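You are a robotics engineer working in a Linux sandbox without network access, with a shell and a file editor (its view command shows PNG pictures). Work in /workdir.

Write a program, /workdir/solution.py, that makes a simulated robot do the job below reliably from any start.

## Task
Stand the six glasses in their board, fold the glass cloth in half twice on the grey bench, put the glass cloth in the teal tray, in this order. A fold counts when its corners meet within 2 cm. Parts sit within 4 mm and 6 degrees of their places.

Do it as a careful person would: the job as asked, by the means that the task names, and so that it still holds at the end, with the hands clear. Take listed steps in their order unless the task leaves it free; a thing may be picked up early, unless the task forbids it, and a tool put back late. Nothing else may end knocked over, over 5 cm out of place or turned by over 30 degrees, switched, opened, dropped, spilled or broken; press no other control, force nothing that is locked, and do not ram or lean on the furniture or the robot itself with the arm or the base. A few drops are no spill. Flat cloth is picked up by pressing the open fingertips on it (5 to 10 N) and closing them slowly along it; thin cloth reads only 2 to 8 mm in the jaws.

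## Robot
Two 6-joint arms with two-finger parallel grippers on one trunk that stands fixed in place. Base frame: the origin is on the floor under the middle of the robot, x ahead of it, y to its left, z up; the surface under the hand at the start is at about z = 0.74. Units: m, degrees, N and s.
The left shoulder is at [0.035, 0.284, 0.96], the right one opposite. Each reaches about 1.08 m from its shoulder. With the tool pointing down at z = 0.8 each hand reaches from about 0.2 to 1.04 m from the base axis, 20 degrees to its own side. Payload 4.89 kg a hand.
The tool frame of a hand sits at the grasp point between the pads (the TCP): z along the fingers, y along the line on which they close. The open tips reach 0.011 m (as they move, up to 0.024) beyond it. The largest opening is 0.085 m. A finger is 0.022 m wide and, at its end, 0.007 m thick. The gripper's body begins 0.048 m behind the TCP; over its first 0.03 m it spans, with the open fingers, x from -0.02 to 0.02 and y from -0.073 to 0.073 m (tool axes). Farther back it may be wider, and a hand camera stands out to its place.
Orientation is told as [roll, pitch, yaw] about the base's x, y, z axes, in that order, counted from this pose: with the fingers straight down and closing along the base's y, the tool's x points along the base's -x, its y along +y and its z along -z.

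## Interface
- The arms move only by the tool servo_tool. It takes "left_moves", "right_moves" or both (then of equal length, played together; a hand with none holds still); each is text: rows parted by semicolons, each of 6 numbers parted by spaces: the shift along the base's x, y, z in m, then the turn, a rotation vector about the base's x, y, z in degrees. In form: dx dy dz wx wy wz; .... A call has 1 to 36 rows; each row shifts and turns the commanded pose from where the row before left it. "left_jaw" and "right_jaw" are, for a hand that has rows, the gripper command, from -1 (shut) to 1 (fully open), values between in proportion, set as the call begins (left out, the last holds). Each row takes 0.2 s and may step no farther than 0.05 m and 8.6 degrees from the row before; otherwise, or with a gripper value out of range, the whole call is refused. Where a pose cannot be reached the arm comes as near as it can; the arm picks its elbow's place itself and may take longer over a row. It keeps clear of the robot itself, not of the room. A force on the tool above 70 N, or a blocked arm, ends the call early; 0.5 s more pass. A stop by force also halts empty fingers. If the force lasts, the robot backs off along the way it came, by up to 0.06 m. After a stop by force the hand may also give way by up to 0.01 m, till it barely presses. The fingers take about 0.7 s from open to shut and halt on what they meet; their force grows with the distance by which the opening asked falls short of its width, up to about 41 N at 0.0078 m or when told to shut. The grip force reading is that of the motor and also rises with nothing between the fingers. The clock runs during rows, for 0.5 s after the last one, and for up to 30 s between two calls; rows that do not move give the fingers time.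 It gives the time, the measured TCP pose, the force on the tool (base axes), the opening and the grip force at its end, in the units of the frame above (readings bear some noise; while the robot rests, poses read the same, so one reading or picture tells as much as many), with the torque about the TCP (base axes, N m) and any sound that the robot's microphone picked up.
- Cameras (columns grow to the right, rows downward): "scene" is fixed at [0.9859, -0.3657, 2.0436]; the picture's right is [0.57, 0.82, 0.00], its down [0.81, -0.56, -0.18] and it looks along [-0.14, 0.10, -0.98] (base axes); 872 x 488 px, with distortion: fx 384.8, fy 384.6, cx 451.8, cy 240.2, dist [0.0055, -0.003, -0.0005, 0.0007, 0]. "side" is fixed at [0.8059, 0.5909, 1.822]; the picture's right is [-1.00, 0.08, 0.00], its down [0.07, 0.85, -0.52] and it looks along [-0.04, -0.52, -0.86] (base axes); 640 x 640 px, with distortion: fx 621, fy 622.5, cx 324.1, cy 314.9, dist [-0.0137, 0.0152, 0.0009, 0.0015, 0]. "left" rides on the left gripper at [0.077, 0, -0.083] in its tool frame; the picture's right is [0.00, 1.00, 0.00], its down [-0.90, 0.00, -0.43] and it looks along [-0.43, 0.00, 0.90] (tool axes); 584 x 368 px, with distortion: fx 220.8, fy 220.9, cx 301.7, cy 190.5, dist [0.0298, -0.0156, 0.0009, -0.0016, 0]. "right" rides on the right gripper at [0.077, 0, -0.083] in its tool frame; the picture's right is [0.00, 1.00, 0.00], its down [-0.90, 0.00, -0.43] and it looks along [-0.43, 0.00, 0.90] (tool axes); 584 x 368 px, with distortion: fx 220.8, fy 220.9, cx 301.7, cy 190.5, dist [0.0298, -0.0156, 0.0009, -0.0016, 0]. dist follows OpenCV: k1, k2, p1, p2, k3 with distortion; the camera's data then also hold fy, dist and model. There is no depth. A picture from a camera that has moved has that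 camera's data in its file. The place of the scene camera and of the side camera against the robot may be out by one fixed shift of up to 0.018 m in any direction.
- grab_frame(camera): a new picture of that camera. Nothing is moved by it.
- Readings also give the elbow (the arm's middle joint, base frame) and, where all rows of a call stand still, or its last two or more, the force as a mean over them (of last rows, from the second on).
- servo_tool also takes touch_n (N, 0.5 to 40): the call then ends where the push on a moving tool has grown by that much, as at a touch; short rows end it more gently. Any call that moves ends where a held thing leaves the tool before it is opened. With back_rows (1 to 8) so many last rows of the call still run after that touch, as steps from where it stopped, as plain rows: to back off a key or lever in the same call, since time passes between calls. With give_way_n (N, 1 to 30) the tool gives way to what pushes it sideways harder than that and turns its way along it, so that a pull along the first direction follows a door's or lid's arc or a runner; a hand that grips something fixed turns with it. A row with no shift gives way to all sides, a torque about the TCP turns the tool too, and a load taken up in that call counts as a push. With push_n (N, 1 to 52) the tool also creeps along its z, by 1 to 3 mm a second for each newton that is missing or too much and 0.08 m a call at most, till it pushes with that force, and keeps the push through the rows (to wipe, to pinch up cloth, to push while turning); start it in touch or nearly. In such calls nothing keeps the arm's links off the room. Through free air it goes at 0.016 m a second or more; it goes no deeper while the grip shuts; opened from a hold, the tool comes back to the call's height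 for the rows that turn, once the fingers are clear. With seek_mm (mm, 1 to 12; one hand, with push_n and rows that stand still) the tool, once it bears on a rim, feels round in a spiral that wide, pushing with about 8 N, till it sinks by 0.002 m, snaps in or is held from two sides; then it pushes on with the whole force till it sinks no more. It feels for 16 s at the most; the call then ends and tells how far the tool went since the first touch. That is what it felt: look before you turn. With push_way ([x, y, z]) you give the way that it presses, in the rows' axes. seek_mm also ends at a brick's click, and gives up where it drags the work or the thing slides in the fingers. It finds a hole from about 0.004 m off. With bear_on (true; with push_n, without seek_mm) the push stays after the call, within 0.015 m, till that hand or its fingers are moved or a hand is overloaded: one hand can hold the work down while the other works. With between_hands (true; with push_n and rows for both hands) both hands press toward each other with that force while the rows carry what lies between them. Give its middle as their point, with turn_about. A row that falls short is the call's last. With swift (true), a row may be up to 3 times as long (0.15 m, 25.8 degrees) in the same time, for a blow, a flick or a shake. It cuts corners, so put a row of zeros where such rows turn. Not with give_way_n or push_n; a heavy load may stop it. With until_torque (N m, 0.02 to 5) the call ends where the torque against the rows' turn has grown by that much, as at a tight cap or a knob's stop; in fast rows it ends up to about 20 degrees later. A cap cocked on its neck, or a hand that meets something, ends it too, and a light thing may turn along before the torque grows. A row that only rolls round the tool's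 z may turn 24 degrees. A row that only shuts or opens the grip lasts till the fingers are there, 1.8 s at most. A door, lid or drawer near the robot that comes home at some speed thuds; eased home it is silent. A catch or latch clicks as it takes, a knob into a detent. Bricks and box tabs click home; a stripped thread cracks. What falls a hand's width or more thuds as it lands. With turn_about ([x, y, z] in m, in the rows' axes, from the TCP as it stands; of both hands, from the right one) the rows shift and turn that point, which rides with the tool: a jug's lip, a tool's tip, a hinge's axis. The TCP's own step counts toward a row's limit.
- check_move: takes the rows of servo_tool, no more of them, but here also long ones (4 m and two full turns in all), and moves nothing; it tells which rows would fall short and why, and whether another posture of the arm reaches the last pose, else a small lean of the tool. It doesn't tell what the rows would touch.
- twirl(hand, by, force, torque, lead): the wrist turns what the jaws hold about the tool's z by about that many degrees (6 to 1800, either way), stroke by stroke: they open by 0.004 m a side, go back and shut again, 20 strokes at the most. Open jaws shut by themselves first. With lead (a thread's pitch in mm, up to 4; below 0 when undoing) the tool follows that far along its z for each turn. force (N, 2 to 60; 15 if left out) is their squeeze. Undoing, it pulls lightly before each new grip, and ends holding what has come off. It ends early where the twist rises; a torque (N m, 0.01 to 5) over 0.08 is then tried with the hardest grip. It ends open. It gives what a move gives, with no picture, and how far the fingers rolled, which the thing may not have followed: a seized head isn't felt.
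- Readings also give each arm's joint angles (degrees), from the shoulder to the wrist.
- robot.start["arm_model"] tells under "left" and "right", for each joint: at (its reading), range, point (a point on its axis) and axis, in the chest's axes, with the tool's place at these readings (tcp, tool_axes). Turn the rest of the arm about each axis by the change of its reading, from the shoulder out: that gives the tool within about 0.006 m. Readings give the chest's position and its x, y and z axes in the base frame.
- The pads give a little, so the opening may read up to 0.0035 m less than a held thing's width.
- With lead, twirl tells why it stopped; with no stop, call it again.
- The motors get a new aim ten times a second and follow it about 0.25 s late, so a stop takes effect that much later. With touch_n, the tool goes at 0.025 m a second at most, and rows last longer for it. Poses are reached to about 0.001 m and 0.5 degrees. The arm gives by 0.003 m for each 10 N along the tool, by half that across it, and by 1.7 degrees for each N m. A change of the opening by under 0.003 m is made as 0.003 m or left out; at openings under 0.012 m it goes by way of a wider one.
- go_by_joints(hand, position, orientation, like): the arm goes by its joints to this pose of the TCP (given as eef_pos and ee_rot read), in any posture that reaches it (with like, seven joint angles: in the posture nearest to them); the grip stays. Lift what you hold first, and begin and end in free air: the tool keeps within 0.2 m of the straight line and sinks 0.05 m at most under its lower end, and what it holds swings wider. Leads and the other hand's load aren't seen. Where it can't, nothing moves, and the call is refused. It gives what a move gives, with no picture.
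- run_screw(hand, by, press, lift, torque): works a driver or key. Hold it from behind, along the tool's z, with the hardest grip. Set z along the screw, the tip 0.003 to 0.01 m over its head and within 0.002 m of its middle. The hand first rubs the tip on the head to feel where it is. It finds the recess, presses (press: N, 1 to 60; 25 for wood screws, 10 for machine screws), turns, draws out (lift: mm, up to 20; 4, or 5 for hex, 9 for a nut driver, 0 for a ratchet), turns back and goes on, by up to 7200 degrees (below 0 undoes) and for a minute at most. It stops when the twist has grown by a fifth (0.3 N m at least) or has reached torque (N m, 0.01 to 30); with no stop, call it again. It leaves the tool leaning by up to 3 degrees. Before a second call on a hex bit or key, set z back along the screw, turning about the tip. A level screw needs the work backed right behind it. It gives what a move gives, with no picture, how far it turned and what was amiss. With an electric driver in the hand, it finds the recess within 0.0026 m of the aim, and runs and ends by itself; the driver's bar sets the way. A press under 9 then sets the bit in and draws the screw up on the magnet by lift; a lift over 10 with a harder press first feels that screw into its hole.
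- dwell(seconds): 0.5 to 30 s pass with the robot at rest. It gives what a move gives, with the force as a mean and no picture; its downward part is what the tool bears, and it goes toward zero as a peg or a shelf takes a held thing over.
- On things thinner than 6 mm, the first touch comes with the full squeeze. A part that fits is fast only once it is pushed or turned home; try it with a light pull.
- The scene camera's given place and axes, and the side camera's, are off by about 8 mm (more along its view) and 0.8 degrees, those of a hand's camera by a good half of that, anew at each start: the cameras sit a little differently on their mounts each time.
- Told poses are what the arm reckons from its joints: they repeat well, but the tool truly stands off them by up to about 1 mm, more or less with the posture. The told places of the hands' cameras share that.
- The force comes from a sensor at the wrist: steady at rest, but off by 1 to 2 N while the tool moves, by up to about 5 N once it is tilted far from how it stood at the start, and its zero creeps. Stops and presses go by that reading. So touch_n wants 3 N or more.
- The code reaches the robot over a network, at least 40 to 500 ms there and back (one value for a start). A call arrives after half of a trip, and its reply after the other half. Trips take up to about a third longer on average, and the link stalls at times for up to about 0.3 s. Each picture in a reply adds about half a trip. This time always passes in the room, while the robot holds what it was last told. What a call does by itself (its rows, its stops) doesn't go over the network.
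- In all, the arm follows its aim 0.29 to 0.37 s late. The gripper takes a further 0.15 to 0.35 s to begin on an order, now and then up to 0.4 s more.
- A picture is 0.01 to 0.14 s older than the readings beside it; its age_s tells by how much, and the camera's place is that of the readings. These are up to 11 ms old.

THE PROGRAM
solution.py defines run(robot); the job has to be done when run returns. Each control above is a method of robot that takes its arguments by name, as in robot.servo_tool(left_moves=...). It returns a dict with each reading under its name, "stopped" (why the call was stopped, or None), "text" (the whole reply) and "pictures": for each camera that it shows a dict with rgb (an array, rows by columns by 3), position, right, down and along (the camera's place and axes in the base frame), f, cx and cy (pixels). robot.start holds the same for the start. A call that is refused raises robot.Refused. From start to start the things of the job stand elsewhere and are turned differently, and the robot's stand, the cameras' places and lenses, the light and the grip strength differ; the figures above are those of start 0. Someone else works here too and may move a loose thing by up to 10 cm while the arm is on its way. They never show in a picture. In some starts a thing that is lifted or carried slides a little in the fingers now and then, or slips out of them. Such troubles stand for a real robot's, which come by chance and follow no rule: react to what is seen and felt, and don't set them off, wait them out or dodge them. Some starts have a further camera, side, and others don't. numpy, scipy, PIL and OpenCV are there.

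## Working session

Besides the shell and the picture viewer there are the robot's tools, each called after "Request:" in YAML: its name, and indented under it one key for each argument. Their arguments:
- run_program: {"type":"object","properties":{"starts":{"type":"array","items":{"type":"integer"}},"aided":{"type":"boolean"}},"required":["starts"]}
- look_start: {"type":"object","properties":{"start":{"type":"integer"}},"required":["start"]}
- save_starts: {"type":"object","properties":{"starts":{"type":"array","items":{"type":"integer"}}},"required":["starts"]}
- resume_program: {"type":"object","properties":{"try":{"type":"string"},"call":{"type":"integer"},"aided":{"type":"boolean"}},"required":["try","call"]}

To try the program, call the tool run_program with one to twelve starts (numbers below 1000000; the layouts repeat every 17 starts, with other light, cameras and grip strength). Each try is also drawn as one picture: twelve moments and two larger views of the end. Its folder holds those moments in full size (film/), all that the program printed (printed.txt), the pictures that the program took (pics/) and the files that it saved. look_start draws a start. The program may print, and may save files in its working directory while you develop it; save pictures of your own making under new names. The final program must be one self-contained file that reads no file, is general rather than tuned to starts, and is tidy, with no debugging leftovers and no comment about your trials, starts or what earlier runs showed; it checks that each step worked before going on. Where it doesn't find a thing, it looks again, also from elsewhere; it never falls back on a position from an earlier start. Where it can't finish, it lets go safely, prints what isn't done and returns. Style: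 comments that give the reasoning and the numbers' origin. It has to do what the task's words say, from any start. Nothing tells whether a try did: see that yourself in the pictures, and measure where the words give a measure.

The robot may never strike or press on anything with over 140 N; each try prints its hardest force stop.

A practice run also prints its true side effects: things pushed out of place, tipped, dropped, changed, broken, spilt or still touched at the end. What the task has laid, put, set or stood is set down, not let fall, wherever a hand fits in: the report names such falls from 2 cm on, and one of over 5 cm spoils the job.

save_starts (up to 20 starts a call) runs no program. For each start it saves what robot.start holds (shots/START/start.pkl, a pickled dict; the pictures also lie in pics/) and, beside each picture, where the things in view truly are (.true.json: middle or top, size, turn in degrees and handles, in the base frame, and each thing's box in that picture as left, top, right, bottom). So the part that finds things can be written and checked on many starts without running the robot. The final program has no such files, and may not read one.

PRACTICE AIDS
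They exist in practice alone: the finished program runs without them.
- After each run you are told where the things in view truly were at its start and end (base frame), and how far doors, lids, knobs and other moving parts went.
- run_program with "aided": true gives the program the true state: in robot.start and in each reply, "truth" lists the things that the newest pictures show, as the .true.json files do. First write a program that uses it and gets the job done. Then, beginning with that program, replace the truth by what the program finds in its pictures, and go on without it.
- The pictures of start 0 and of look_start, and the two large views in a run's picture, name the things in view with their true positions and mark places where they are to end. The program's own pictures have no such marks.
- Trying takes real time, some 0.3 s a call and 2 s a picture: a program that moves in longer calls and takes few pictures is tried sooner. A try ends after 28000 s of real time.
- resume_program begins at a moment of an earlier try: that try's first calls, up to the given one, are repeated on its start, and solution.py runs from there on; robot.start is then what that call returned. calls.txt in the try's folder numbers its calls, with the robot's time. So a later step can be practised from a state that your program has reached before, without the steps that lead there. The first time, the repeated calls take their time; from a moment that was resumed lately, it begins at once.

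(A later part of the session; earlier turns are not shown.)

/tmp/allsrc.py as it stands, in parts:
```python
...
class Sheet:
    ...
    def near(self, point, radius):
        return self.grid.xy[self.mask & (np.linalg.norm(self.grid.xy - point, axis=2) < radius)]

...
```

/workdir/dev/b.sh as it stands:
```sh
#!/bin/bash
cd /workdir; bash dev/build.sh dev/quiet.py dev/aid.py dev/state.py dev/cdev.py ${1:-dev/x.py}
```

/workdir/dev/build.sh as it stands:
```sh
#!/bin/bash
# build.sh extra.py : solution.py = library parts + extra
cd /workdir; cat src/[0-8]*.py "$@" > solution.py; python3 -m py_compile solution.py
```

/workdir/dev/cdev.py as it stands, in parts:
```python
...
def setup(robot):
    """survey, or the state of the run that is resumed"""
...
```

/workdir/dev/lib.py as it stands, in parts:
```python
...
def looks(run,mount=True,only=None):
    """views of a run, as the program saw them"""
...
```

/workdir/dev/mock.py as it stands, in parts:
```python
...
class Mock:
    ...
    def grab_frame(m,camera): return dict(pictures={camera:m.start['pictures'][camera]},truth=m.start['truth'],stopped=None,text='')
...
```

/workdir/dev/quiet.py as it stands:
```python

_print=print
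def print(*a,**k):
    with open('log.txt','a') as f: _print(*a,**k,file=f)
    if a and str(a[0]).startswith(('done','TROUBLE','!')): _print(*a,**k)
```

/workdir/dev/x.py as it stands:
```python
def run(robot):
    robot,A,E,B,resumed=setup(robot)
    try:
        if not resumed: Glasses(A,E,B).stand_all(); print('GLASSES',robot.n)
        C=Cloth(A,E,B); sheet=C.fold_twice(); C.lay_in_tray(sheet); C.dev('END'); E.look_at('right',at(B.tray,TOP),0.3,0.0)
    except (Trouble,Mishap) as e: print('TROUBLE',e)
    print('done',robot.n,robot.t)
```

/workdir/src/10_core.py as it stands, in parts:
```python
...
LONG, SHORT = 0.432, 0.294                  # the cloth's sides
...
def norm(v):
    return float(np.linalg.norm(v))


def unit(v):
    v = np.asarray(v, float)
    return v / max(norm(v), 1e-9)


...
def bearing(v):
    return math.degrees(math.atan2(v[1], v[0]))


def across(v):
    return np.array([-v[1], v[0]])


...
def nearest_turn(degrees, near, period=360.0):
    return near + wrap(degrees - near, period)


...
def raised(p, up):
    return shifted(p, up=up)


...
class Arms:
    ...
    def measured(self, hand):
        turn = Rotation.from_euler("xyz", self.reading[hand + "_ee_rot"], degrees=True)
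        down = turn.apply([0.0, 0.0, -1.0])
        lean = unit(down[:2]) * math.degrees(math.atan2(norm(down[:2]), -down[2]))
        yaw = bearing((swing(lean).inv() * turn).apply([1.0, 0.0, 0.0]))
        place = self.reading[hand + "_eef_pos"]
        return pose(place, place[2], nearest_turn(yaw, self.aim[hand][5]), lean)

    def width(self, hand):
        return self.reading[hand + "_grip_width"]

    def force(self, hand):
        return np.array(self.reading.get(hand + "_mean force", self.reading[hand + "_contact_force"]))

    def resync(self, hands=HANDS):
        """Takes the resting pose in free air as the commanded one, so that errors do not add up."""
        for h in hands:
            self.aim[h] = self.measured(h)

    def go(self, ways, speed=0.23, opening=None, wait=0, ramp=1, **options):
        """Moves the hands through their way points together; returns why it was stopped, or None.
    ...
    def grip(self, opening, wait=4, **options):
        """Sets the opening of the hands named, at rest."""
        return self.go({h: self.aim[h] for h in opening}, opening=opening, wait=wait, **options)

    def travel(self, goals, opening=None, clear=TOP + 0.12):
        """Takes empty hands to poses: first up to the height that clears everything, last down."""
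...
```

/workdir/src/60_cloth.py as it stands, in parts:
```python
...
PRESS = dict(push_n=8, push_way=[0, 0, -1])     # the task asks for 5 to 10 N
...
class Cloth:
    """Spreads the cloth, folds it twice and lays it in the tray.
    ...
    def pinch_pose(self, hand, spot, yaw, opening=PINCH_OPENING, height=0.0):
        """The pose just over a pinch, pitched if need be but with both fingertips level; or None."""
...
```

View /workdir/pics/m.png

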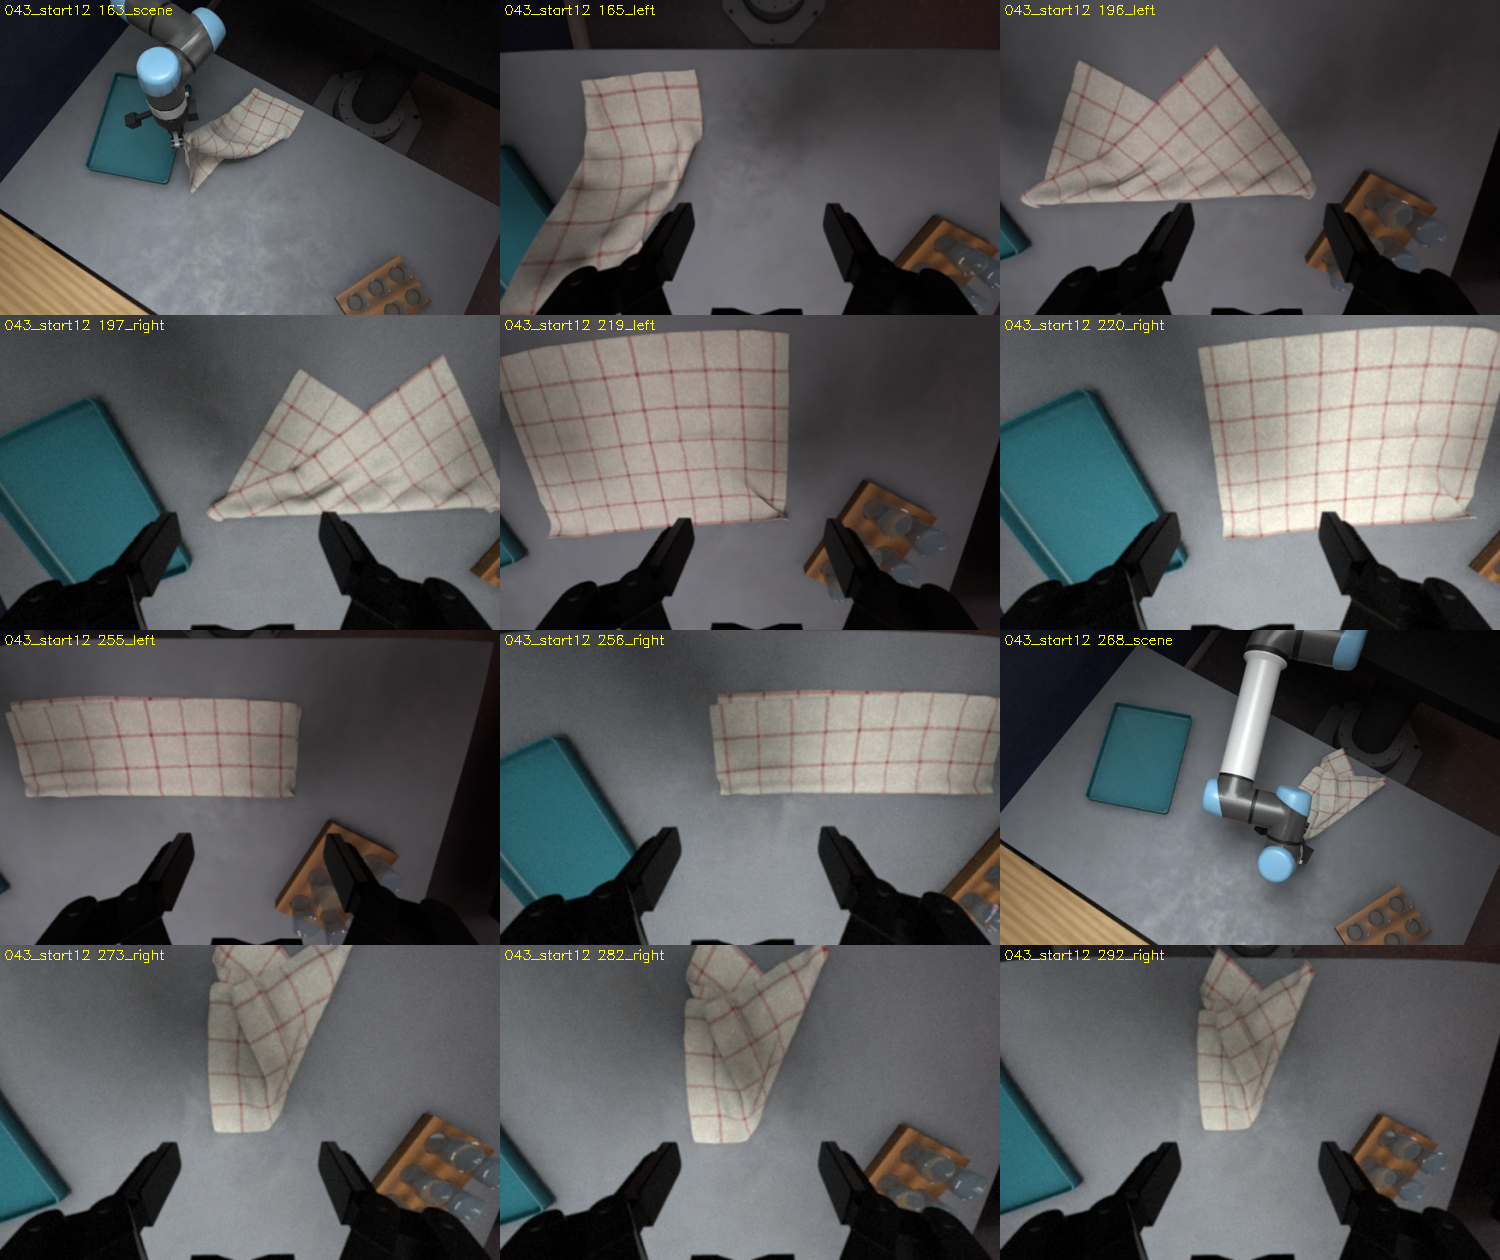

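```bash
cd /workdir; ls runs | tr '\n' ' '; for r in 036 037 038; do d=$(ls -d runs/${r}*|head -1); echo "== $d"; (cat $d/log.txt 2>/dev/null || cat $d/printed.txt) | cut -c1-170 | head -24; done; d=$(ls -d runs/038*|head -1); sed -n '/^def run/,$p' $d/solution.py | head -50
```

```text
002_start0 004_start0 004_start1 004_start13 004_start15 005_start13 006_start0 007_start12 007_start16 007_start2 007_start3 007_start4 007_start5 007_start6 007_start7 008_start0 009_start0 010_start0 011_start0 012_start0 013_start0 014_start0 015_start0 016_start0 017_start0 018_start0 019_start0 020_start0 021_start0 022_start0 023_start0 024_start0 025_start0 026_start0 027_start0 028_start0 029_start0 030_start0 031_start0 032_start0 033_start0 034_start0 035_start0 036_start0 037_start0 038_start1 038_start1001 038_start13 038_start16 038_start5 038_start8 039_start1 039_start10 039_start12 039_start15 039_start4 039_start8 040_start1 040_start12 040_start13 040_start15 040_start4 040_start8 041_start1 041_start2 041_start3 041_start7 042_start12 043_start12 == runs/036_start0
down       [3] x[ 1  8 -1 -7] y[-3  8  4 -7] z[ 1 -2 -3  4] max 22 top 0.773 [ 0.448 -0.104  0.55 ]
(0.012, 0) [5] x[ 4 -1 -2 -2] y[-1  8 -2 -6] z[-3 -3  2  3] max 15 top 0.767 [ 0.535 -0.115  0.745]
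down       [8] x[ 5  7 -2 -9] y[-2  4  2 -4] z[ 0 -3 -2  5] max 20 top 0.840 [ 0.447 -0.111  0.617]
(0.08, 0)  [10] x[ 6 -1 -2 -4] y[-3  4  0  0] z[-5 -3  2  5] max 14 top 0.766 [ 0.543 -0.128  0.746]
down       [13] x[  5   7   0 -12] y[-4  2  5 -2] z[-1 -4 -1  7] max 23 top 0.777 [ 0.446 -0.116  0.558]
(0.02, 30) [15] x[ 5 -1 -3  0] y[-6  0  4  1] z[-5 -4  3  4] max 15 top 0.769 [ 0.536 -0.125  0.746]
== runs/037_start0
down       [3] x[ 1 -6  0  5] y[ 4  0 -1 -2] z[ 1 -2 -2  2] max 12 top 0.777 [ 0.467 -0.001  0.562]
(0.012, 0) [5] x[-2 -1  2  1] y[ 8  0 -6 -4] z[ 0  1  1 -1] max 15 top 0.780 [ 0.539 -0.003  0.742]
down       [8] x[ -6 -10   1  15] y[ 9 -2 -3 -3] z[ 3  0 -2 -2] max 24 top 0.825 [0.434 0.004 0.609]
(0.06, 0)  [10] x[-4  1  2  3] y[ 4 -1 -2 -2] z[ 3  2 -1 -3] max 11 top 0.783 [ 0.538 -0.002  0.744]
down       [13] x[-4 -5  0 10] y[ 0 -2  6 -4] z[ 2  0  0 -3] max 16 top 0.777 [ 0.462 -0.002  0.564]
(0.02, 30) [15] x[-1  1  2  0] y[ 3 -2  1 -4] z[ 3  2 -2 -3] max 9 top 0.777 [0.54  0.005 0.744]
== runs/038_start1
True 0.44006667659705073 0.4481018041040412 True [ 0.841   0.0221 84.9634] True [ 0.738 -0.478  0.   ]
share 0.9610526315789474 [ 0.8354  0.023  85.1335] [0.835, 0.023, 0.75] -95.0
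78.3
def run(robot):
    robot=Spy(robot); A=Arms(robot); E=Eyes(A); B=Bench(A,E)
    V=B.overview(HANDS); print(B.find_edges(V),B.edge,B.left,B.find_board(V),B.board,B.find_tray(V),B.tray)
    G=[np.array(t['centre'][:2]) for t in robot.start['truth'] if t['name']=='tasting glass']
    print('share',B.calibrate(),B.board,robot.T['tasting board']['centre'],robot.T['tasting board']['yaw'])
    m=at(B.board,0.76)
    for yaw,sl in ((0,(25,0)),(-90,(0,-25)),(90,(0,25))): E.look_at('left',m,0.26,yaw,sl)
    V=B.overview(['left'])
    for k,g in enumerate(G):
        A.travel({'left':A.linkage['left'].eased(at(g,0.84),(0,0,0),(-90,-45,0,45,90,0)[k])},{'left':0.066}); E.look('left')
    print(robot.t)
```

```bash
cd /workdir; for r in 034 035 036 037; do d=$(ls -d runs/${r}*|head -1); echo "== $d"; sed -n '/^def run/,$p' $d/solution.py | cut -c1-200| head -32; done; cat runs/035_start0/log.txt runs/034_start0/log.txt 2>/dev/null| cut -c1-150; sed -n '/^def pinch/,/^def /p' runs/037_start0/solution.py | head -30
```

```text
== runs/034_start0
def run(robot):
    robot=Spy(robot); A=Arms(robot); A.aim['right'][5]=near_yaw(A.aim['right'][5],180,360); C=corners(robot,'scene')
    robot.mid=np.array(robot.T['glass cloth']['centre'][:2])
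    A.go({'left':pose((0.5,0.4),1.0,0),'right':pose((0.66,-0.05),0.9,90)}); A.go({'right':pose((0.66,-0.05),0.9,0)})
    to_tray(robot,A,np.array([0.648,-0.025]),heading(-90),0.055,0.06)
== runs/035_start0
def run(robot):
    robot=Spy(robot); A=Arms(robot); A.aim['right'][5]=near_yaw(A.aim['right'][5],180,360); C=corners(robot,'scene')
    robot.mid=np.array(robot.T['glass cloth']['centre'][:2])
    A.go({'left':pose((0.5,0.4),1.0,0),'right':pose((0.66,-0.05),0.9,90)}); A.go({'right':pose((0.66,-0.05),0.9,0)})
    to_tray(robot,A,np.array([0.662,-0.032]),heading(-90),0.048,0.058,40)
== runs/036_start0
def run(robot):
    robot=Spy(robot); A=Arms(robot); A.aim['right'][5]=near_yaw(A.aim['right'][5],180,360)
    PT={'right':-8,'left':-24}
    P=lambda x,z,b=0,a=0:{h:rolled(tip_pose(np.array([x,-0.05])+0.044*heading(b)*SIDE[h],TOP+0.004+z,b-180 if h=='left' else b,PT[h]),heading(0),a) for h in HANDS}
    P=lambda x,z,b=90,a=0:{h:rolled(tip_pose(np.array([x,-0.05])+0.044*heading(b)*SIDE[h],TOP+0.004+z,b-180 if h=='left' else b,PT[h]),heading(0),a) for h in HANDS}
    W=[P(0.6,0.25,180),P(0.52,0.25,135),P(0.44,0.25,90)]
    A.go({h:[w[h] for w in W] for h in HANDS},speed=0.12,ramp=3)
    for z0,z1,a in ((0.012,0.006,0),(0.08,0.006,0),(0.02,0.012,30)):
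        A.go(P(0.45,z0,90,a),speed=0.15,ramp=3,wait=2); brief(robot,'down')
        A.go(P(0.735,z1,90,a),speed=0.12,ramp=2); brief(robot,str((z0,a)))
        A.go({h:[P(0.6,0.2)[h],P(0.45,0.24)[h]] for h in HANDS},speed=0.2,ramp=2)
== runs/037_start0
def run(robot):
    robot=Spy(robot); A=Arms(robot); h='right'
    P=lambda x,z,a=0:{h:rolled(tip_pose((x,-0.08),TOP+0.002+z,90,0),heading(0),a)}
    A.go(P(0.44,0.25),speed=0.12,ramp=3)
    for z0,z1,a in ((0.012,0.006,0),(0.06,0.006,0),(0.02,0.012,30)):
        A.go(P(0.45,z0,a),speed=0.15,ramp=3,wait=2); brief(robot,'down')
        A.go(P(0.735,z1,a),speed=0.12,ramp=2); brief(robot,str((z0,a)))
        if not a: A.go({h:[P(0.6,0.2)[h],P(0.45,0.24)[h]]},speed=0.2,ramp=2)
def pinch_pose(A,h,xy,yaw,w,z=TOP):
    for pt in (0,-5,5,-10,10,-15,15,-20,20,-25,25,-30,30):
        p=pose(xy,z+0.005+0.011*abs(math.sin(math.radians(pt))),yaw,pt); p[:3]-=tip(w)*axes(p)[:,2]
        if A.linkage[h].reaches(p) and A.linkage[h].reaches(raised(p,0.05)): break
    return p
def pinch(A,spots,w=0.035,push=8,z=TOP):
def pinch2(A,spots,w=0.035,push=8,z=TOP):
    """spots: hand->(xy,yaw,pitch)"""
    P={h:tip_pose(s[0],z+0.005+0.011*abs(math.sin(math.radians(s[2]))),s[1],s[2],w) for h,s in spots.items()}
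    back=lambda p,d:p-np.r_[d*axes(p)[:,2],0,0,0]
    A.go({h:[back(p,0.15),back(p,0.03),raised(p,-0.002)] for h,p in P.items()},opening={h:w for h in P})
    print('  at',[(h,(A.measured(h)-P[h]).round(3).tolist()) for h in P])
    for k in range(3):
        A.go({h:A.aim[h] for h in P},wait=4,push_n=push,push_way=[0,0,-1])
        if min(A.force(h)[2] for h in P)>0.7*push: break
    A.grip({h:0 for h in P},wait=1,push_n=push,push_way=[0,0,-1]); print('  shut',[(h,'%.4f %.1f %.4f'%(A.measured(h)[2],A.force(h)[2],A.width(h))) for h in P],A.reading['t'])
def lay_pts(L,h_end,slide):
```

```bash
cd /workdir; for r in 019 020 021 022 023 024 025 026 027 028 029 030 031 032 033; do d=$(ls -d runs/${r}*|head -1); echo "== $r $(sed -n '/^def run/,$p' $d/solution.py | grep -E 'pinch|fold' | cut -c1-170 | head -2 | tr '\n' '|') :: $(cat $d/log.txt $d/printed.txt 2>/dev/null | grep shut | cut -c1-90| head -2 | tr '\n' '|')"; done
```

```text
== 019     C=halve(robot,A,{'right':(m,bearing(-n))},0.203,np.array([0.66,0.04]),heading(-90),turn=wrap(-90-bearing(-a)),tag='fold2',slide=0.06)| ::   shut [('right', '0.7660 8.7 0.0028')] 235.5|
== 020  :: 
== 021  ::   shut [('right', '0.7666 8.5 0.0009')] 239.1|
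== 022     pinch2(A,S); corners(robot,'side','pinched')| ::   shut [('left', '0.8746 -0.2 0.0000'), ('right', '0.8689 0.5 0.0000')] 236.6|
== 023     pinch2(A,S); corners(robot,'side','pinched')| :: 
== 024     pinch2(A,S); corners(robot,'side','pinched')| ::   shut [('right', '0.7673 8.4 0.0056'), ('left', '0.7679 7.9 0.0037')] 238.1|
== 025  :: 
== 026  :: 
== 027  :: 
== 028  :: 
== 029  :: 
== 030  ::   shut [('right', '0.7663 7.3 0.0037')] 239.1|
== 031  ::   shut [('left', '0.7654 8.1 0.0019'), ('right', '0.7665 7.4 0.0019')] 211.8|  shut [('left', '0.7665 7.6 0.0025'), ('right', '0.7680 8.3 0.0028')] 240.5|
== 032  :: 
== 033  ::   shut [('right', '0.7686 8.3 0.0056')] 270.2|
```

```bash
cd /workdir; for r in 019 024 030 031 033 034 035; do d=$(ls -d runs/${r}*|head -1); echo "== $r"; sed -n '/^def run/,$p' $d/solution.py | cut -c1-190 | sed -n 3,12p;  cat $d/log.txt $d/printed.txt 2>/dev/null | cut -c1-130| tail -9; done; sed -n '/^def halve/,/^def /p' runs/033_start0/solution.py | cut -c1-200| head
```

```text
== 019
    a=unit(C[0,:2]-C[3,:2]); n=across(a); m=C[:,:2].mean(0)+0.07*n
    A.go({'left':pose((0.5,0.4),1.0,0)})
    C=halve(robot,A,{'right':(m,bearing(-n))},0.203,np.array([0.66,0.04]),heading(-90),turn=wrap(-90-bearing(-a)),tag='fold2',slide=0.06)
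    gaps(C)
    A.go({'right':look_pose((0.66,-0.06,0.74),0.25,90)},opening={'right':OPEN}); robot.grab_frame(camera='right')
 [1] t=0 real=2 [[0.722, 0.153, 0.742], [0.717, 0.151, 0.741], [0.711, -0.282, 0.748], [0.721, -0.28, 0.747]] open 0.5 top 0.757 
  shut [('right', '0.7660 8.7 0.0028')] 235.5
fold2 pinched [6] t=236 real=38 [[0.727, 0.135, 0.742], [0.722, 0.133, 0.741], [0.719, -0.262, 0.748], [0.729, -0.26, 0.747]] open
fold2 up [8] t=239 real=61 [[0.733, -0.067, 0.766], [0.728, -0.064, 0.765], [0.725, -0.076, 0.764], [0.725, -0.083, 0.767]] open 0
[0.0028]
fold2 laid [12] t=247 real=109 [[0.739, 0.044, 0.741], [0.734, 0.03, 0.743], [0.734, 0.026, 0.741], [0.739, 0.01, 0.745]] open 0.2
fold2 free [15] t=251 real=122 [[0.737, 0.033, 0.741], [0.732, 0.022, 0.743], [0.734, 0.017, 0.741], [0.741, 0.001, 0.745]] open 0
gaps [12. 16.  6. 32. 23. 18.]
== 024
    a=unit(C[0,:2]-C[3,:2]); n=across(a); m=C[:,:2].mean(0)
    far,near='right','left'; PT={far:-8,near:-24}; Y={far:180,near:0}
    A.go({near:pose((0.5,0.15),0.92,0,PT[near]),far:pose((0.69,-0.15),0.92,180,PT[far])})
    S={far:(m+0.027*n,near_yaw(bearing(n),180,360),PT[far]),near:(m+0.113*n,bearing(-n),PT[near])}
    u=heading(90); O=np.array([0.64,-0.08])
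    W={h:[tip_pose(O+(0.044 if h==far else -0.044)*heading(0)+d*u,TOP+0.004+z,Y[h],PT[h]) for d,z in lay_pts(0.203,0.005,0.06)] for h in HANDS}
    assert all(A.linkage[h].reaches(p) for h in HANDS for p in W[h])
    pinch2(A,S); corners(robot,'side','pinched')
    assert min(A.width(h) for h in HANDS)>0.001
    A.go({h:raised(A.aim[h],0.22) for h in HANDS},speed=0.15,ramp=3,wait=1); brief(robot,'up'); robot.grab_frame(camera='scene')
 [1] t=0 real=1 [[0.722, 0.153, 0.742], [0.717, 0.151, 0.741], [0.711, -0.282, 0.748], [0.721, -0.28, 0.747]] open 0.5 top 0.757 
  at [('right', [0.0, -0.0, -0.001, 0.0, -0.2, 0.032]), ('left', [0.0, -0.001, -0.001, 0.2, 0.1, -0.168])]
  shut [('right', '0.7673 8.4 0.0056'), ('left', '0.7679 7.9 0.0037')] 238.1
pinched [6] t=238 real=39 [[0.724, 0.137, 0.742], [0.719, 0.135, 0.741], [0.715, -0.264, 0.748], [0.724, -0.263, 0.747]] open 0.46
up         [8] x[ 3 -6 -5  6] y[  5  10  -2 -14] z[-1 -2 -2  4] max 27 top 0.978 [ 0.696 -0.067  0.755]
ready      [11] x[ 4 -5 -4  7] y[  3   8  -2 -10] z[ 0 -2 -2  4] max 22 top 0.973 [ 0.692 -0.156  0.752]
[ 2.56  1.2  -0.62] [-2.42 -0.22 -0.63]
laid       [13] x[ 5 -9 -4  6] y[17 -2 -8 -7] z[-3 -3  3  3] max 27 top 0.766 [ 0.698 -0.079  0.744]
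free       [16] x[ 6 -9 -3  5] y[17 -2 -8 -6] z[-3 -3  3  3] max 27 top 0.768 [ 0.696 -0.078  0.744]
== 030
    a=unit(C[0,:2]-C[3,:2]); n=across(a)
    A.go({'left':pose((0.5,0.45),1.0,0)})
    turn_over(robot,A,h,C[:2,:2].mean(0)+0.06*n,C[2:,:2].mean(0)+0.06*n,bearing(-n),w=0.035,margin=0.015,roll=45)
    A.go({'right':look_pose((0.66,-0.18,0.74),0.22,0,row=0)},opening={'right':OPEN}); robot.grab_frame(camera='right')
 [1] t=0 real=2 [[0.722, 0.153, 0.742], [0.717, 0.151, 0.741], [0.711, -0.282, 0.748], [0.721, -0.28, 0.747]] open 0.5 top 0.757 
  shut [('right', '0.7663 7.3 0.0037')] 239.1
pinched    [6] x[ 2 -3 -3  6] y[ 207  198 -204 -202] z[ 2 -2  1  0] max 411 top 0.774 [ 0.718 -0.063  0.747]
mid        [8] x[ 2 -5 -3  7] y[ 112  111 -113 -111] z[ 55  54 -53 -54] max 250 top 0.870 [ 0.717 -0.154  0.801]
over       [10] x[ 1 -7 -3  7] y[ 25  26 -27 -26] z[ 8  6 -6 -7] max 55 top 0.793 [ 0.718 -0.246  0.754]
open       [12] x[ 3 -5 -4  7] y[ 20  27 -24 -23] z[12 -1 -4 -5] max 52 top 0.786 [ 0.719 -0.25   0.752]
swept      [14] x[-1 -3 -3  8] y[ 12  30 -21 -20] z[19 -5 -7 -8] max 51 top 0.779 [ 0.717 -0.296  0.755]
== 031
    a=unit(C[0,:2]-C[3,:2]); n=across(a); m=(C[0,:2]+C[3,:2])/2
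    A.go({'left':pose((0.72,0.0),0.92,0),'right':pose((0.5,-0.2),0.92,0,-12)})
    C=halve2(robot,A,{'left':(m+0.028*n,bearing(-n),0),'right':(m+0.225*n,bearing(-n),-12)},0.203,np.array([0.64,-0.12]),heading(90),'f1',s1=3)
    m=C[:,:2].mean(0); a=heading(90)
    A.go({'left':pose((0.66,0.15),0.92,-90,-12),'right':pose((0.66,-0.15),0.92,90,-12)})
    halve2(robot,A,{'left':(m+0.185*a,-90,-12),'right':(m+0.03*a,90,-12)},0.135,np.array([0.72,0]),heading(180),'f2',s1=3); brief(robot,'end')
f1 ready [9] t=219 real=40 [[0.78, -0.151, 0.753], [0.527, -0.147, 0.758], [0.522, -0.175, 0.758], [0.774, -0.153, 0.754]] open 0.
f1 free [13] t=227 real=68 [[0.785, -0.092, 0.741], [0.503, -0.039, 0.741], [0.488, -0.082, 0.742], [0.779, -0.094, 0.749]] open 0
  at [('left', [0.0, -0.0, -0.002, 0.0, 0.1, -0.1]), ('right', [-0.001, -0.0, -0.002, -0.2, 0.0, 0.0])]
  shut [('left', '0.7665 7.6 0.0025'), ('right', '0.7680 8.3 0.0028')] 240.5
f2 pinched [18] t=240 real=101 [[0.776, -0.089, 0.741], [0.512, -0.04, 0.741], [0.504, -0.089, 0.742], [0.764, -0.092, 0.748]] ope
reach [[np.True_, np.True_, np.True_, np.True_], [np.True_, np.True_, np.True_, np.True_]]
f2 ready [21] t=246 real=130 [[0.73, -0.102, 0.741], [0.73, -0.08, 0.741], [0.736, -0.12, 0.75], [0.758, -0.117, 0.756]] open 0.09
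f2 free [25] t=253 real=155 [[0.697, -0.106, 0.741], [0.654, -0.084, 0.742], [0.661, -0.119, 0.746], [0.675, -0.117, 0.746]] open 
end        [26] x[ 25 -18 -11   3] y[  1  22 -12 -11] z[-3 -2  2  2] max 48 top 0.769 [ 0.672 -0.106  0.744]
== 033
    robot.mid=np.array(robot.T['glass cloth']['centre'][:2])
    A.go({'left':pose((0.5,0.4),1.0,0),'right':pose((0.66,-0.05),0.9,90)}); A.go({'right':pose((0.66,-0.05),0.9,0)})
    to_tray(robot,A,np.array([0.648,-0.04]),heading(-90))
 [1] t=0 real=2 [[0.702, -0.061, 0.741], [0.687, -0.08, 0.741], [0.693, -0.086, 0.747], [0.701, -0.084, 0.747]] open 0.26 top 0.76
  shut [('right', '0.7686 8.3 0.0056')] 270.2
pinched    [7] x[ 1 -6 -2  6] y[12 -1 -4 -6] z[-3 -3  3  3] max 20 top 0.771 [ 0.694 -0.068  0.744]
up         [9] x[ 2 -9  2  6] y[-53 -68  68  55] z[-95 -96  93  99] max 233 top 0.979 [ 0.694 -0.011  0.837]
ready      [11] x[ 27  22 -31 -19] y[ 77  44 -64 -58] z[-73 -73  69  76] max 208 top 0.932 [ 0.621 -0.3    0.814]
laid       [13] x[-80 -73  44 109] y[ 90  57 -61 -85] z[-2 -2  2  2] max 258 top 0.782 [ 0.713 -0.306  0.743]
free       [16] x[-82 -75  40 115] y[ 91  58 -62 -87] z[-2 -2  2  2] max 266 top 0.781 [ 0.714 -0.307  0.743]
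== 034
    robot.mid=np.array(robot.T['glass cloth']['centre'][:2])
    A.go({'left':pose((0.5,0.4),1.0,0),'right':pose((0.66,-0.05),0.9,90)}); A.go({'right':pose((0.66,-0.05),0.9,0)})
    to_tray(robot,A,np.array([0.648,-0.025]),heading(-90),0.055,0.06)
 [1] t=0 real=1 [[0.702, -0.061, 0.741], [0.687, -0.08, 0.741], [0.693, -0.086, 0.747], [0.701, -0.084, 0.747]] open 0.26 top 0.76
  shut [('right', '0.7682 9.5 0.0099')] 267.5
pinched    [7] x[ 6 -8 -2  5] y[12 -3 -5 -6] z[-2 -2  1  2] max 21 top 0.771 [ 0.695 -0.057  0.743]
up         [9] x[ 2 -6  1  2] y[  7   5   2 -14] z[ 5 -7 -3  5] max 24 top 0.957 [0.695 0.055 0.912]
ready      [11] x[-7 -7 -4 17] y[ 4 -6  1  2] z[ 5 -7 -3  6] max 28 top 0.909 [ 0.597 -0.366  0.863]
laid       [13] x[-18  -8  -1  28] y[ 6 -7 -1  2] z[0 0 0 1] max 46 top 0.780 [ 0.757 -0.372  0.745]
free       [16] x[-23 -12  -4  38] y[ 7 -7 -1  0] z[0 1 0 0] max 61 top 0.778 [ 0.763 -0.372  0.745]
== 035
    robot.mid=np.array(robot.T['glass cloth']['centre'][:2])
    A.go({'left':pose((0.5,0.4),1.0,0),'right':pose((0.66,-0.05),0.9,90)}); A.go({'right':pose((0.66,-0.05),0.9,0)})
    to_tray(robot,A,np.array([0.662,-0.032]),heading(-90),0.048,0.058,40)
 [1] t=0 real=1 [[0.702, -0.061, 0.741], [0.687, -0.08, 0.741], [0.693, -0.086, 0.747], [0.701, -0.084, 0.747]] open 0.26 top 0.76
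  shut [('right', '0.7684 7.9 0.0105')] 267.9
pinched    [7] x[ 6 -8 -4  4] y[14 -2 -5 -6] z[-4 -4  4  6] max 23 top 0.771 [ 0.696 -0.061  0.745]
up         [9] x[ 4 -8 -1  5] y[  7   5  -2 -11] z[ 6 -8 -3  3] max 23 top 0.964 [0.698 0.055 0.919]
ready      [11] x[-9 -5  2 12] y[ 5 -9 -1  4] z[ 5 -8 -3  4] max 25 top 0.925 [ 0.595 -0.363  0.878]
laid       [13] x[-7  4  3  1] y[ 4 -8 -1  7] z[-1 -4  2  4] max 17 top 0.782 [ 0.785 -0.373  0.749]
upright    [15] x[-11   5   3   3] y[ 3 -9  0  7] z[-1 -1  0  2] max 20 top 0.781 [ 0.784 -0.373  0.746]
free       [18] x[-12   2   5   7] y[ 5 -9 -1  5] z[-2 -2  1  2] max 20 top 0.775 [ 0.816 -0.385  0.747]
def halve(robot,A,spots,depth,O,u,w=0.035,slide=0.03,push=8,z=TOP,z0=TOP,tag='',turn=0):
    pinch(A,spots,w,push,z0); corners(robot,list(spots)[0],tag+' pinched')
    mid=np.mean([s[0] for s in spots.values()],0); n=across(heading(bearing(u)-turn))
    offs={h:(s[0]-mid)@n for h,s in spots.items()}
    W=lay_way(A,offs,{h:s[1]+turn for h,s in spots.items()},O,u,depth,0.005,slide,z)
    A.go({h:raised(A.aim[h],depth+0.015) for h in spots},speed=0.15,ramp=3,wait=1); corners(robot,tag=tag+' up'); robot.grab_frame(camera='scene'); print([A.width(h) for h in spots])
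    if z>TOP: A.go({h:raised(A.aim[h],0.04) for h in spots})
    A.go({h:[raised(w[0],0.03*(z>TOP)),w[0]] for h,w in W.items()},speed=0.12,ramp=4,wait=2)
    A.go({h:w[1:] for h,w in W.items()},speed=0.1,ramp=2); corners(robot,tag=tag+' laid')
    let_go(A,list(spots),u,0.024); A.resync(); return corners(robot,tag=tag+' free')
```

```bash
cd /workdir; sed -n '218,256p' runs/043_start12/calls.txt | cut -c1-130; python3 - <<'E'
import json
L=[json.loads(l) for l in open('/workdir/runs/043_start12/looks.jsonl')]
print([t for t in L[12]['truth'] if t['name']=='glass cloth'])
E
```

```text
218 381.7 s servo_tool
219 381.9 s grab_frame
220 382.1 s grab_frame
221 385.2 s servo_tool
222 387.6 s servo_tool
223 389.2 s servo_tool
224 390.3 s servo_tool
225 391.9 s servo_tool
226 394.6 s servo_tool
227 398.0 s servo_tool
228 402.6 s servo_tool
229 406.0 s servo_tool
230 410.1 s servo_tool
231 410.3 s grab_frame
232 412.1 s servo_tool
233 413.9 s servo_tool
234 415.1 s servo_tool
235 419.1 s servo_tool
236 419.2 s grab_frame
237 422.1 s servo_tool
238 422.2 s grab_frame
239 422.5 s grab_frame
240 424.9 s servo_tool
241 425.1 s grab_frame
242 425.3 s grab_frame
243 428.9 s servo_tool
244 431.9 s servo_tool
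245 432.0 s grab_frame
246 434.9 s servo_tool
247 435.1 s grab_frame
248 435.3 s grab_frame
249 437.8 s servo_tool
250 437.9 s grab_frame
251 438.1 s grab_frame
252 441.7 s servo_tool
253 444.7 s servo_tool
254 444.8 s grab_frame
[{'name': 'glass cloth', 'centre': [0.639, -0.091, 0.741], 'corners': [[0.488, 0.117, 0.741], [0.512, -0.315, 0.741], [0.799, -0.294, 0.753], [0.761, 0.127, 0.756]], 'top_z': 0.76, 'own_corners': [[0.761, 0.127, 0.756], [0.488, 0.117, 0.741], [0.512, -0.315, 0.741], [0.799, -0.294, 0.753]], 'lies_open': 0.96}]
```

```bash
cd /workdir; cat > dev/e1.py <<'E'
def CC(robot):
    robot.grab_frame(camera='side' if robot.side else 'scene'); return np.array(robot.T['glass cloth']['own_corners'])
def run(robot):
    side='side' in robot.start['pictures']
    robot,A,E,B,resumed=setup(robot); robot.side=False; C=Cloth(A,E,B)
    A.aim['left'][5]=nearest_turn(A.aim['left'][5],0); 
    for w in (0.035,0.024,0.05):
        for off in (0,0.005,-0.005,0.01):
            c=CC(robot); near=c[np.argsort(c[:,0])[:2],:2]; near=near[np.argsort(-near[:,1])]; a=unit(near[0]-near[1]); d=-across(a)
            idx={'left':np.argsort(-c[:,1])[:2],'right':np.argsort(c[:,1])[:2]}
            idx={h:i[np.argsort(c[i,0])] for h,i in idx.items()}
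            S={'left':(near[0]+(SHORT/2+off)*d-0.03*a,bearing(-a)),'right':(near[1]+(SHORT/2+off)*d+0.03*a,bearing(a))}
            P={h:C.pinch_pose(h,*s,w) for h,s in S.items()}
            if A.aim['left'][2]>0.85: A.travel({h:raised(p,0.04) for h,p in P.items()},{h:w for h in P})
            A.go({h:raised(p,0.008) for h,p in P.items()},speed=0.1,opening={h:w for h in P},wait=1)
            T0={h:np.array(A.reading[h+'_wrist_torque']) for h in P}
            A.go(P,ramp=0,touch_n=6)
            for _ in range(3):
                A.go({h:A.aim[h] for h in P},wait=4,**PRESS)
                if min(A.force(h)[2] for h in P)>5.6: break
            T1={h:(np.array(A.reading[h+'_wrist_torque'])-T0[h])[1] for h in P}; F={h:A.force(h).round(1) for h in P}; W0={h:A.width(h) for h in P}
            A.grip({h:0 for h in P},wait=1,**PRESS); W={h:A.width(h) for h in P}; c1=CC(robot)
            print('w %.3f off %2.0f'%(w,1000*off),' | '.join('%s w0 %.1f w %.1f move %s T %.3f F %s lean %s'%(h[0],1000*W0[h],1000*W[h],np.round(1000*(c1-c)[idx[h],:2]@d).astype(int),T1[h],F[h],A.measured(h)[3:5].round(1)) for h in P),'depth',[round(1000*norm(c[i[0]]-c[i[1]])) for i in idx.values()])
            A.grip({h:w+0.002 for h in P},wait=3,**PRESS)
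            A.go({h:raised(A.aim[h],0.03) for h in P},speed=0.1); A.resync()
    print('done')
E
bash dev/b.sh dev/e1.py
```

```text
(no output)
```

Request:
resume_program:
  try: "043_start12"
  call: 205
  aided: true

```text
start 12: the program ran to its end; ended at 512 s after 98 calls; force stops 0; side effects: none; picture: runs/044_start12/film.png
truly, at the start (base frame, m): tasting board middle [0.809, 0.263, 0.75], turned -27.0 degrees; tasting glass middle [0.522, 0.305, 0.77], turned 127.0 degrees; tasting glass middle [0.651, 0.163, 0.77], turned -5.0 degrees; tasting glass middle [0.59, -0.035, 0.77], turned -42.0 degrees; tasting glass middle [0.559, 0.206, 0.77], turned 0.0 degrees; tasting glass middle [0.699, -0.005, 0.77], turned 46.0 degrees; tasting glass middle [0.606, 0.283, 0.77], turned -37.0 degrees; glass cloth middle [0.647, -0.143, 0.761], its own corners [[0.637, -0.041, 0.75], [0.723, -0.073, 0.742], [0.672, -0.156, 0.782], [0.527, -0.256, 0.744]], 27% lying open; grey bench top [0.78, -0.15, 0.74], turned -90.0 degrees; linen tray top [0.743, -0.516, 0.744], turned -69.0 degrees; teal tray middle [0.743, -0.516, 0.752], turned -69.0 degrees
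truly, at the end (base frame, m): tasting board middle [0.809, 0.263, 0.75], turned -27.0 degrees; tasting glass middle [0.766, 0.32, 0.776], turned 127.0 degrees; tasting glass middle [0.88, 0.263, 0.776], turned -5.0 degrees; tasting glass middle [0.737, 0.264, 0.776], turned -42.0 degrees; tasting glass middle [0.794, 0.234, 0.776], turned 0.0 degrees; tasting glass middle [0.852, 0.206, 0.776], turned 46.0 degrees; tasting glass middle [0.823, 0.292, 0.776], turned -34.0 degrees; glass cloth middle [0.655, -0.088, 0.742], its own corners [[0.774, 0.133, 0.751], [0.496, 0.108, 0.741], [0.54, -0.314, 0.741], [0.805, -0.29, 0.753]], 93% lying open; grey bench top [0.78, -0.15, 0.74], turned -90.0 degrees; linen tray top [0.743, -0.516, 0.744], turned -69.0 degrees; teal tray middle [0.743, -0.516, 0.752], turned -69.0 degrees
done
```

```bash
cd /workdir; cut -c1-220 runs/044_start12/log.txt
```

```text
w 0.035 off  0 l w0 36.0 w 2.0 move [21 -1] T -0.040 F [-1.8  0.4  7.1] lean [0.1 0.1] | r w0 35.5 w 2.5 move [ 18 -17] T 0.020 F [0.3 0.6 7.2] lean [ 0.3 -0.2] depth [274, 288]
w 0.035 off  5 l w0 34.5 w 2.7 move [ 13 -16] T 0.020 F [-1.3  0.6  7.2] lean [0.1 0.2] | r w0 34.5 w 3.5 move [ 21 -14] T -0.070 F [-0.7 -0.8  6.2] lean [-0.3 -0.1] depth [282, 287]
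w 0.035 off -5 l w0 35.2 w 2.0 move [ 17 -12] T 0.180 F [-0.5 -0.5  7.4] lean [0.6 0. ] | r w0 34.8 w 2.0 move [ 15 -17] T 0.000 F [-0.2 -0.2  6.7] lean [ 0.5 -0.3] depth [280, 285]
w 0.035 off 10 l w0 34.5 w 2.0 move [ 16 -14] T 0.150 F [-1.8  0.8  7.3] lean [ 0.4 -0.1] | r w0 34.5 w 2.5 move [ 29 -17] T 0.010 F [-0.8 -0.3  6.8] lean [ 0.2 -0.4] depth [280, 288]
w 0.024 off  0 l w0 24.0 w 0.0 move [ 2 -3] T -0.010 F [-1.5  1.1  7.2] lean [0.2 0.1] | r w0 24.5 w 2.5 move [20 -5] T 0.070 F [-0.1  0.2  6.8] lean [0.1 0. ] depth [280, 279]
w 0.024 off  5 l w0 23.2 w 8.0 move [ 10 -17] T 0.090 F [-1.4  0.6  7.2] lean [0.4 0.1] | r w0 23.5 w 2.0 move [ 5 -4] T 0.010 F [-0.8 -0.1  7.2] lean [0.2 0. ] depth [284, 267]
w 0.024 off -5 l w0 23.2 w 4.7 move [16 -7] T 0.060 F [-1.4  0.2  7.1] lean [-0.1  0.2] | r w0 22.7 w 4.7 move [ 6 -4] T 0.000 F [-1.1  0.   6.2] lean [0.2 0. ] depth [276, 273]
w 0.024 off 10 l w0 23.2 w 1.5 move [-1 -2] T 0.050 F [-1.3  0.6  6.6] lean [0. 0.] | r w0 23.2 w 2.5 move [ 13 -12] T 0.080 F [-0.8 -0.4  7.2] lean [ 0.4 -0.1] depth [266, 280]
w 0.050 off  0 l w0 50.5 w 4.0 move [ 22 -23] T 0.070 F [-1.6  0.9  7.5] lean [-0.1 -0.2] | r w0 50.8 w 8.5 move [ 18 -19] T 0.130 F [-0.5 -0.1  6.2] lean [0.1 0.1] depth [280, 273]
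w 0.050 off  5 l w0 50.5 w 3.5 move [ 22 -22] T 0.180 F [-1.9  0.8  7.8] lean [ 0.3 -0.3] | r w0 50.5 w 4.0 move [ 24 -25] T 0.120 F [-0.4  0.2  7.2] lean [ 0.2 -0.4] depth [280, 277]
w 0.050 off -5 l w0 50.0 w 3.5 move [ 22 -24] T -0.080 F [-1.4  1.   7.2] lean [0. 0.] | r w0 50.0 w 2.7 move [ 26 -21] T 0.130 F [-0.6 -0.3  6.6] lean [ 0.1 -0.1] depth [281, 274]
w 0.050 off 10 l w0 49.5 w 2.7 move [ 20 -23] T 0.080 F [-1.4  0.6  7. ] lean [ 0.  -0.2] | r w0 49.5 w 12.0 move [ 21 -14] T 0.090 F [-0.4  0.1  6.1] lean [-0.1 -0. ] depth [280, 270]
done
```

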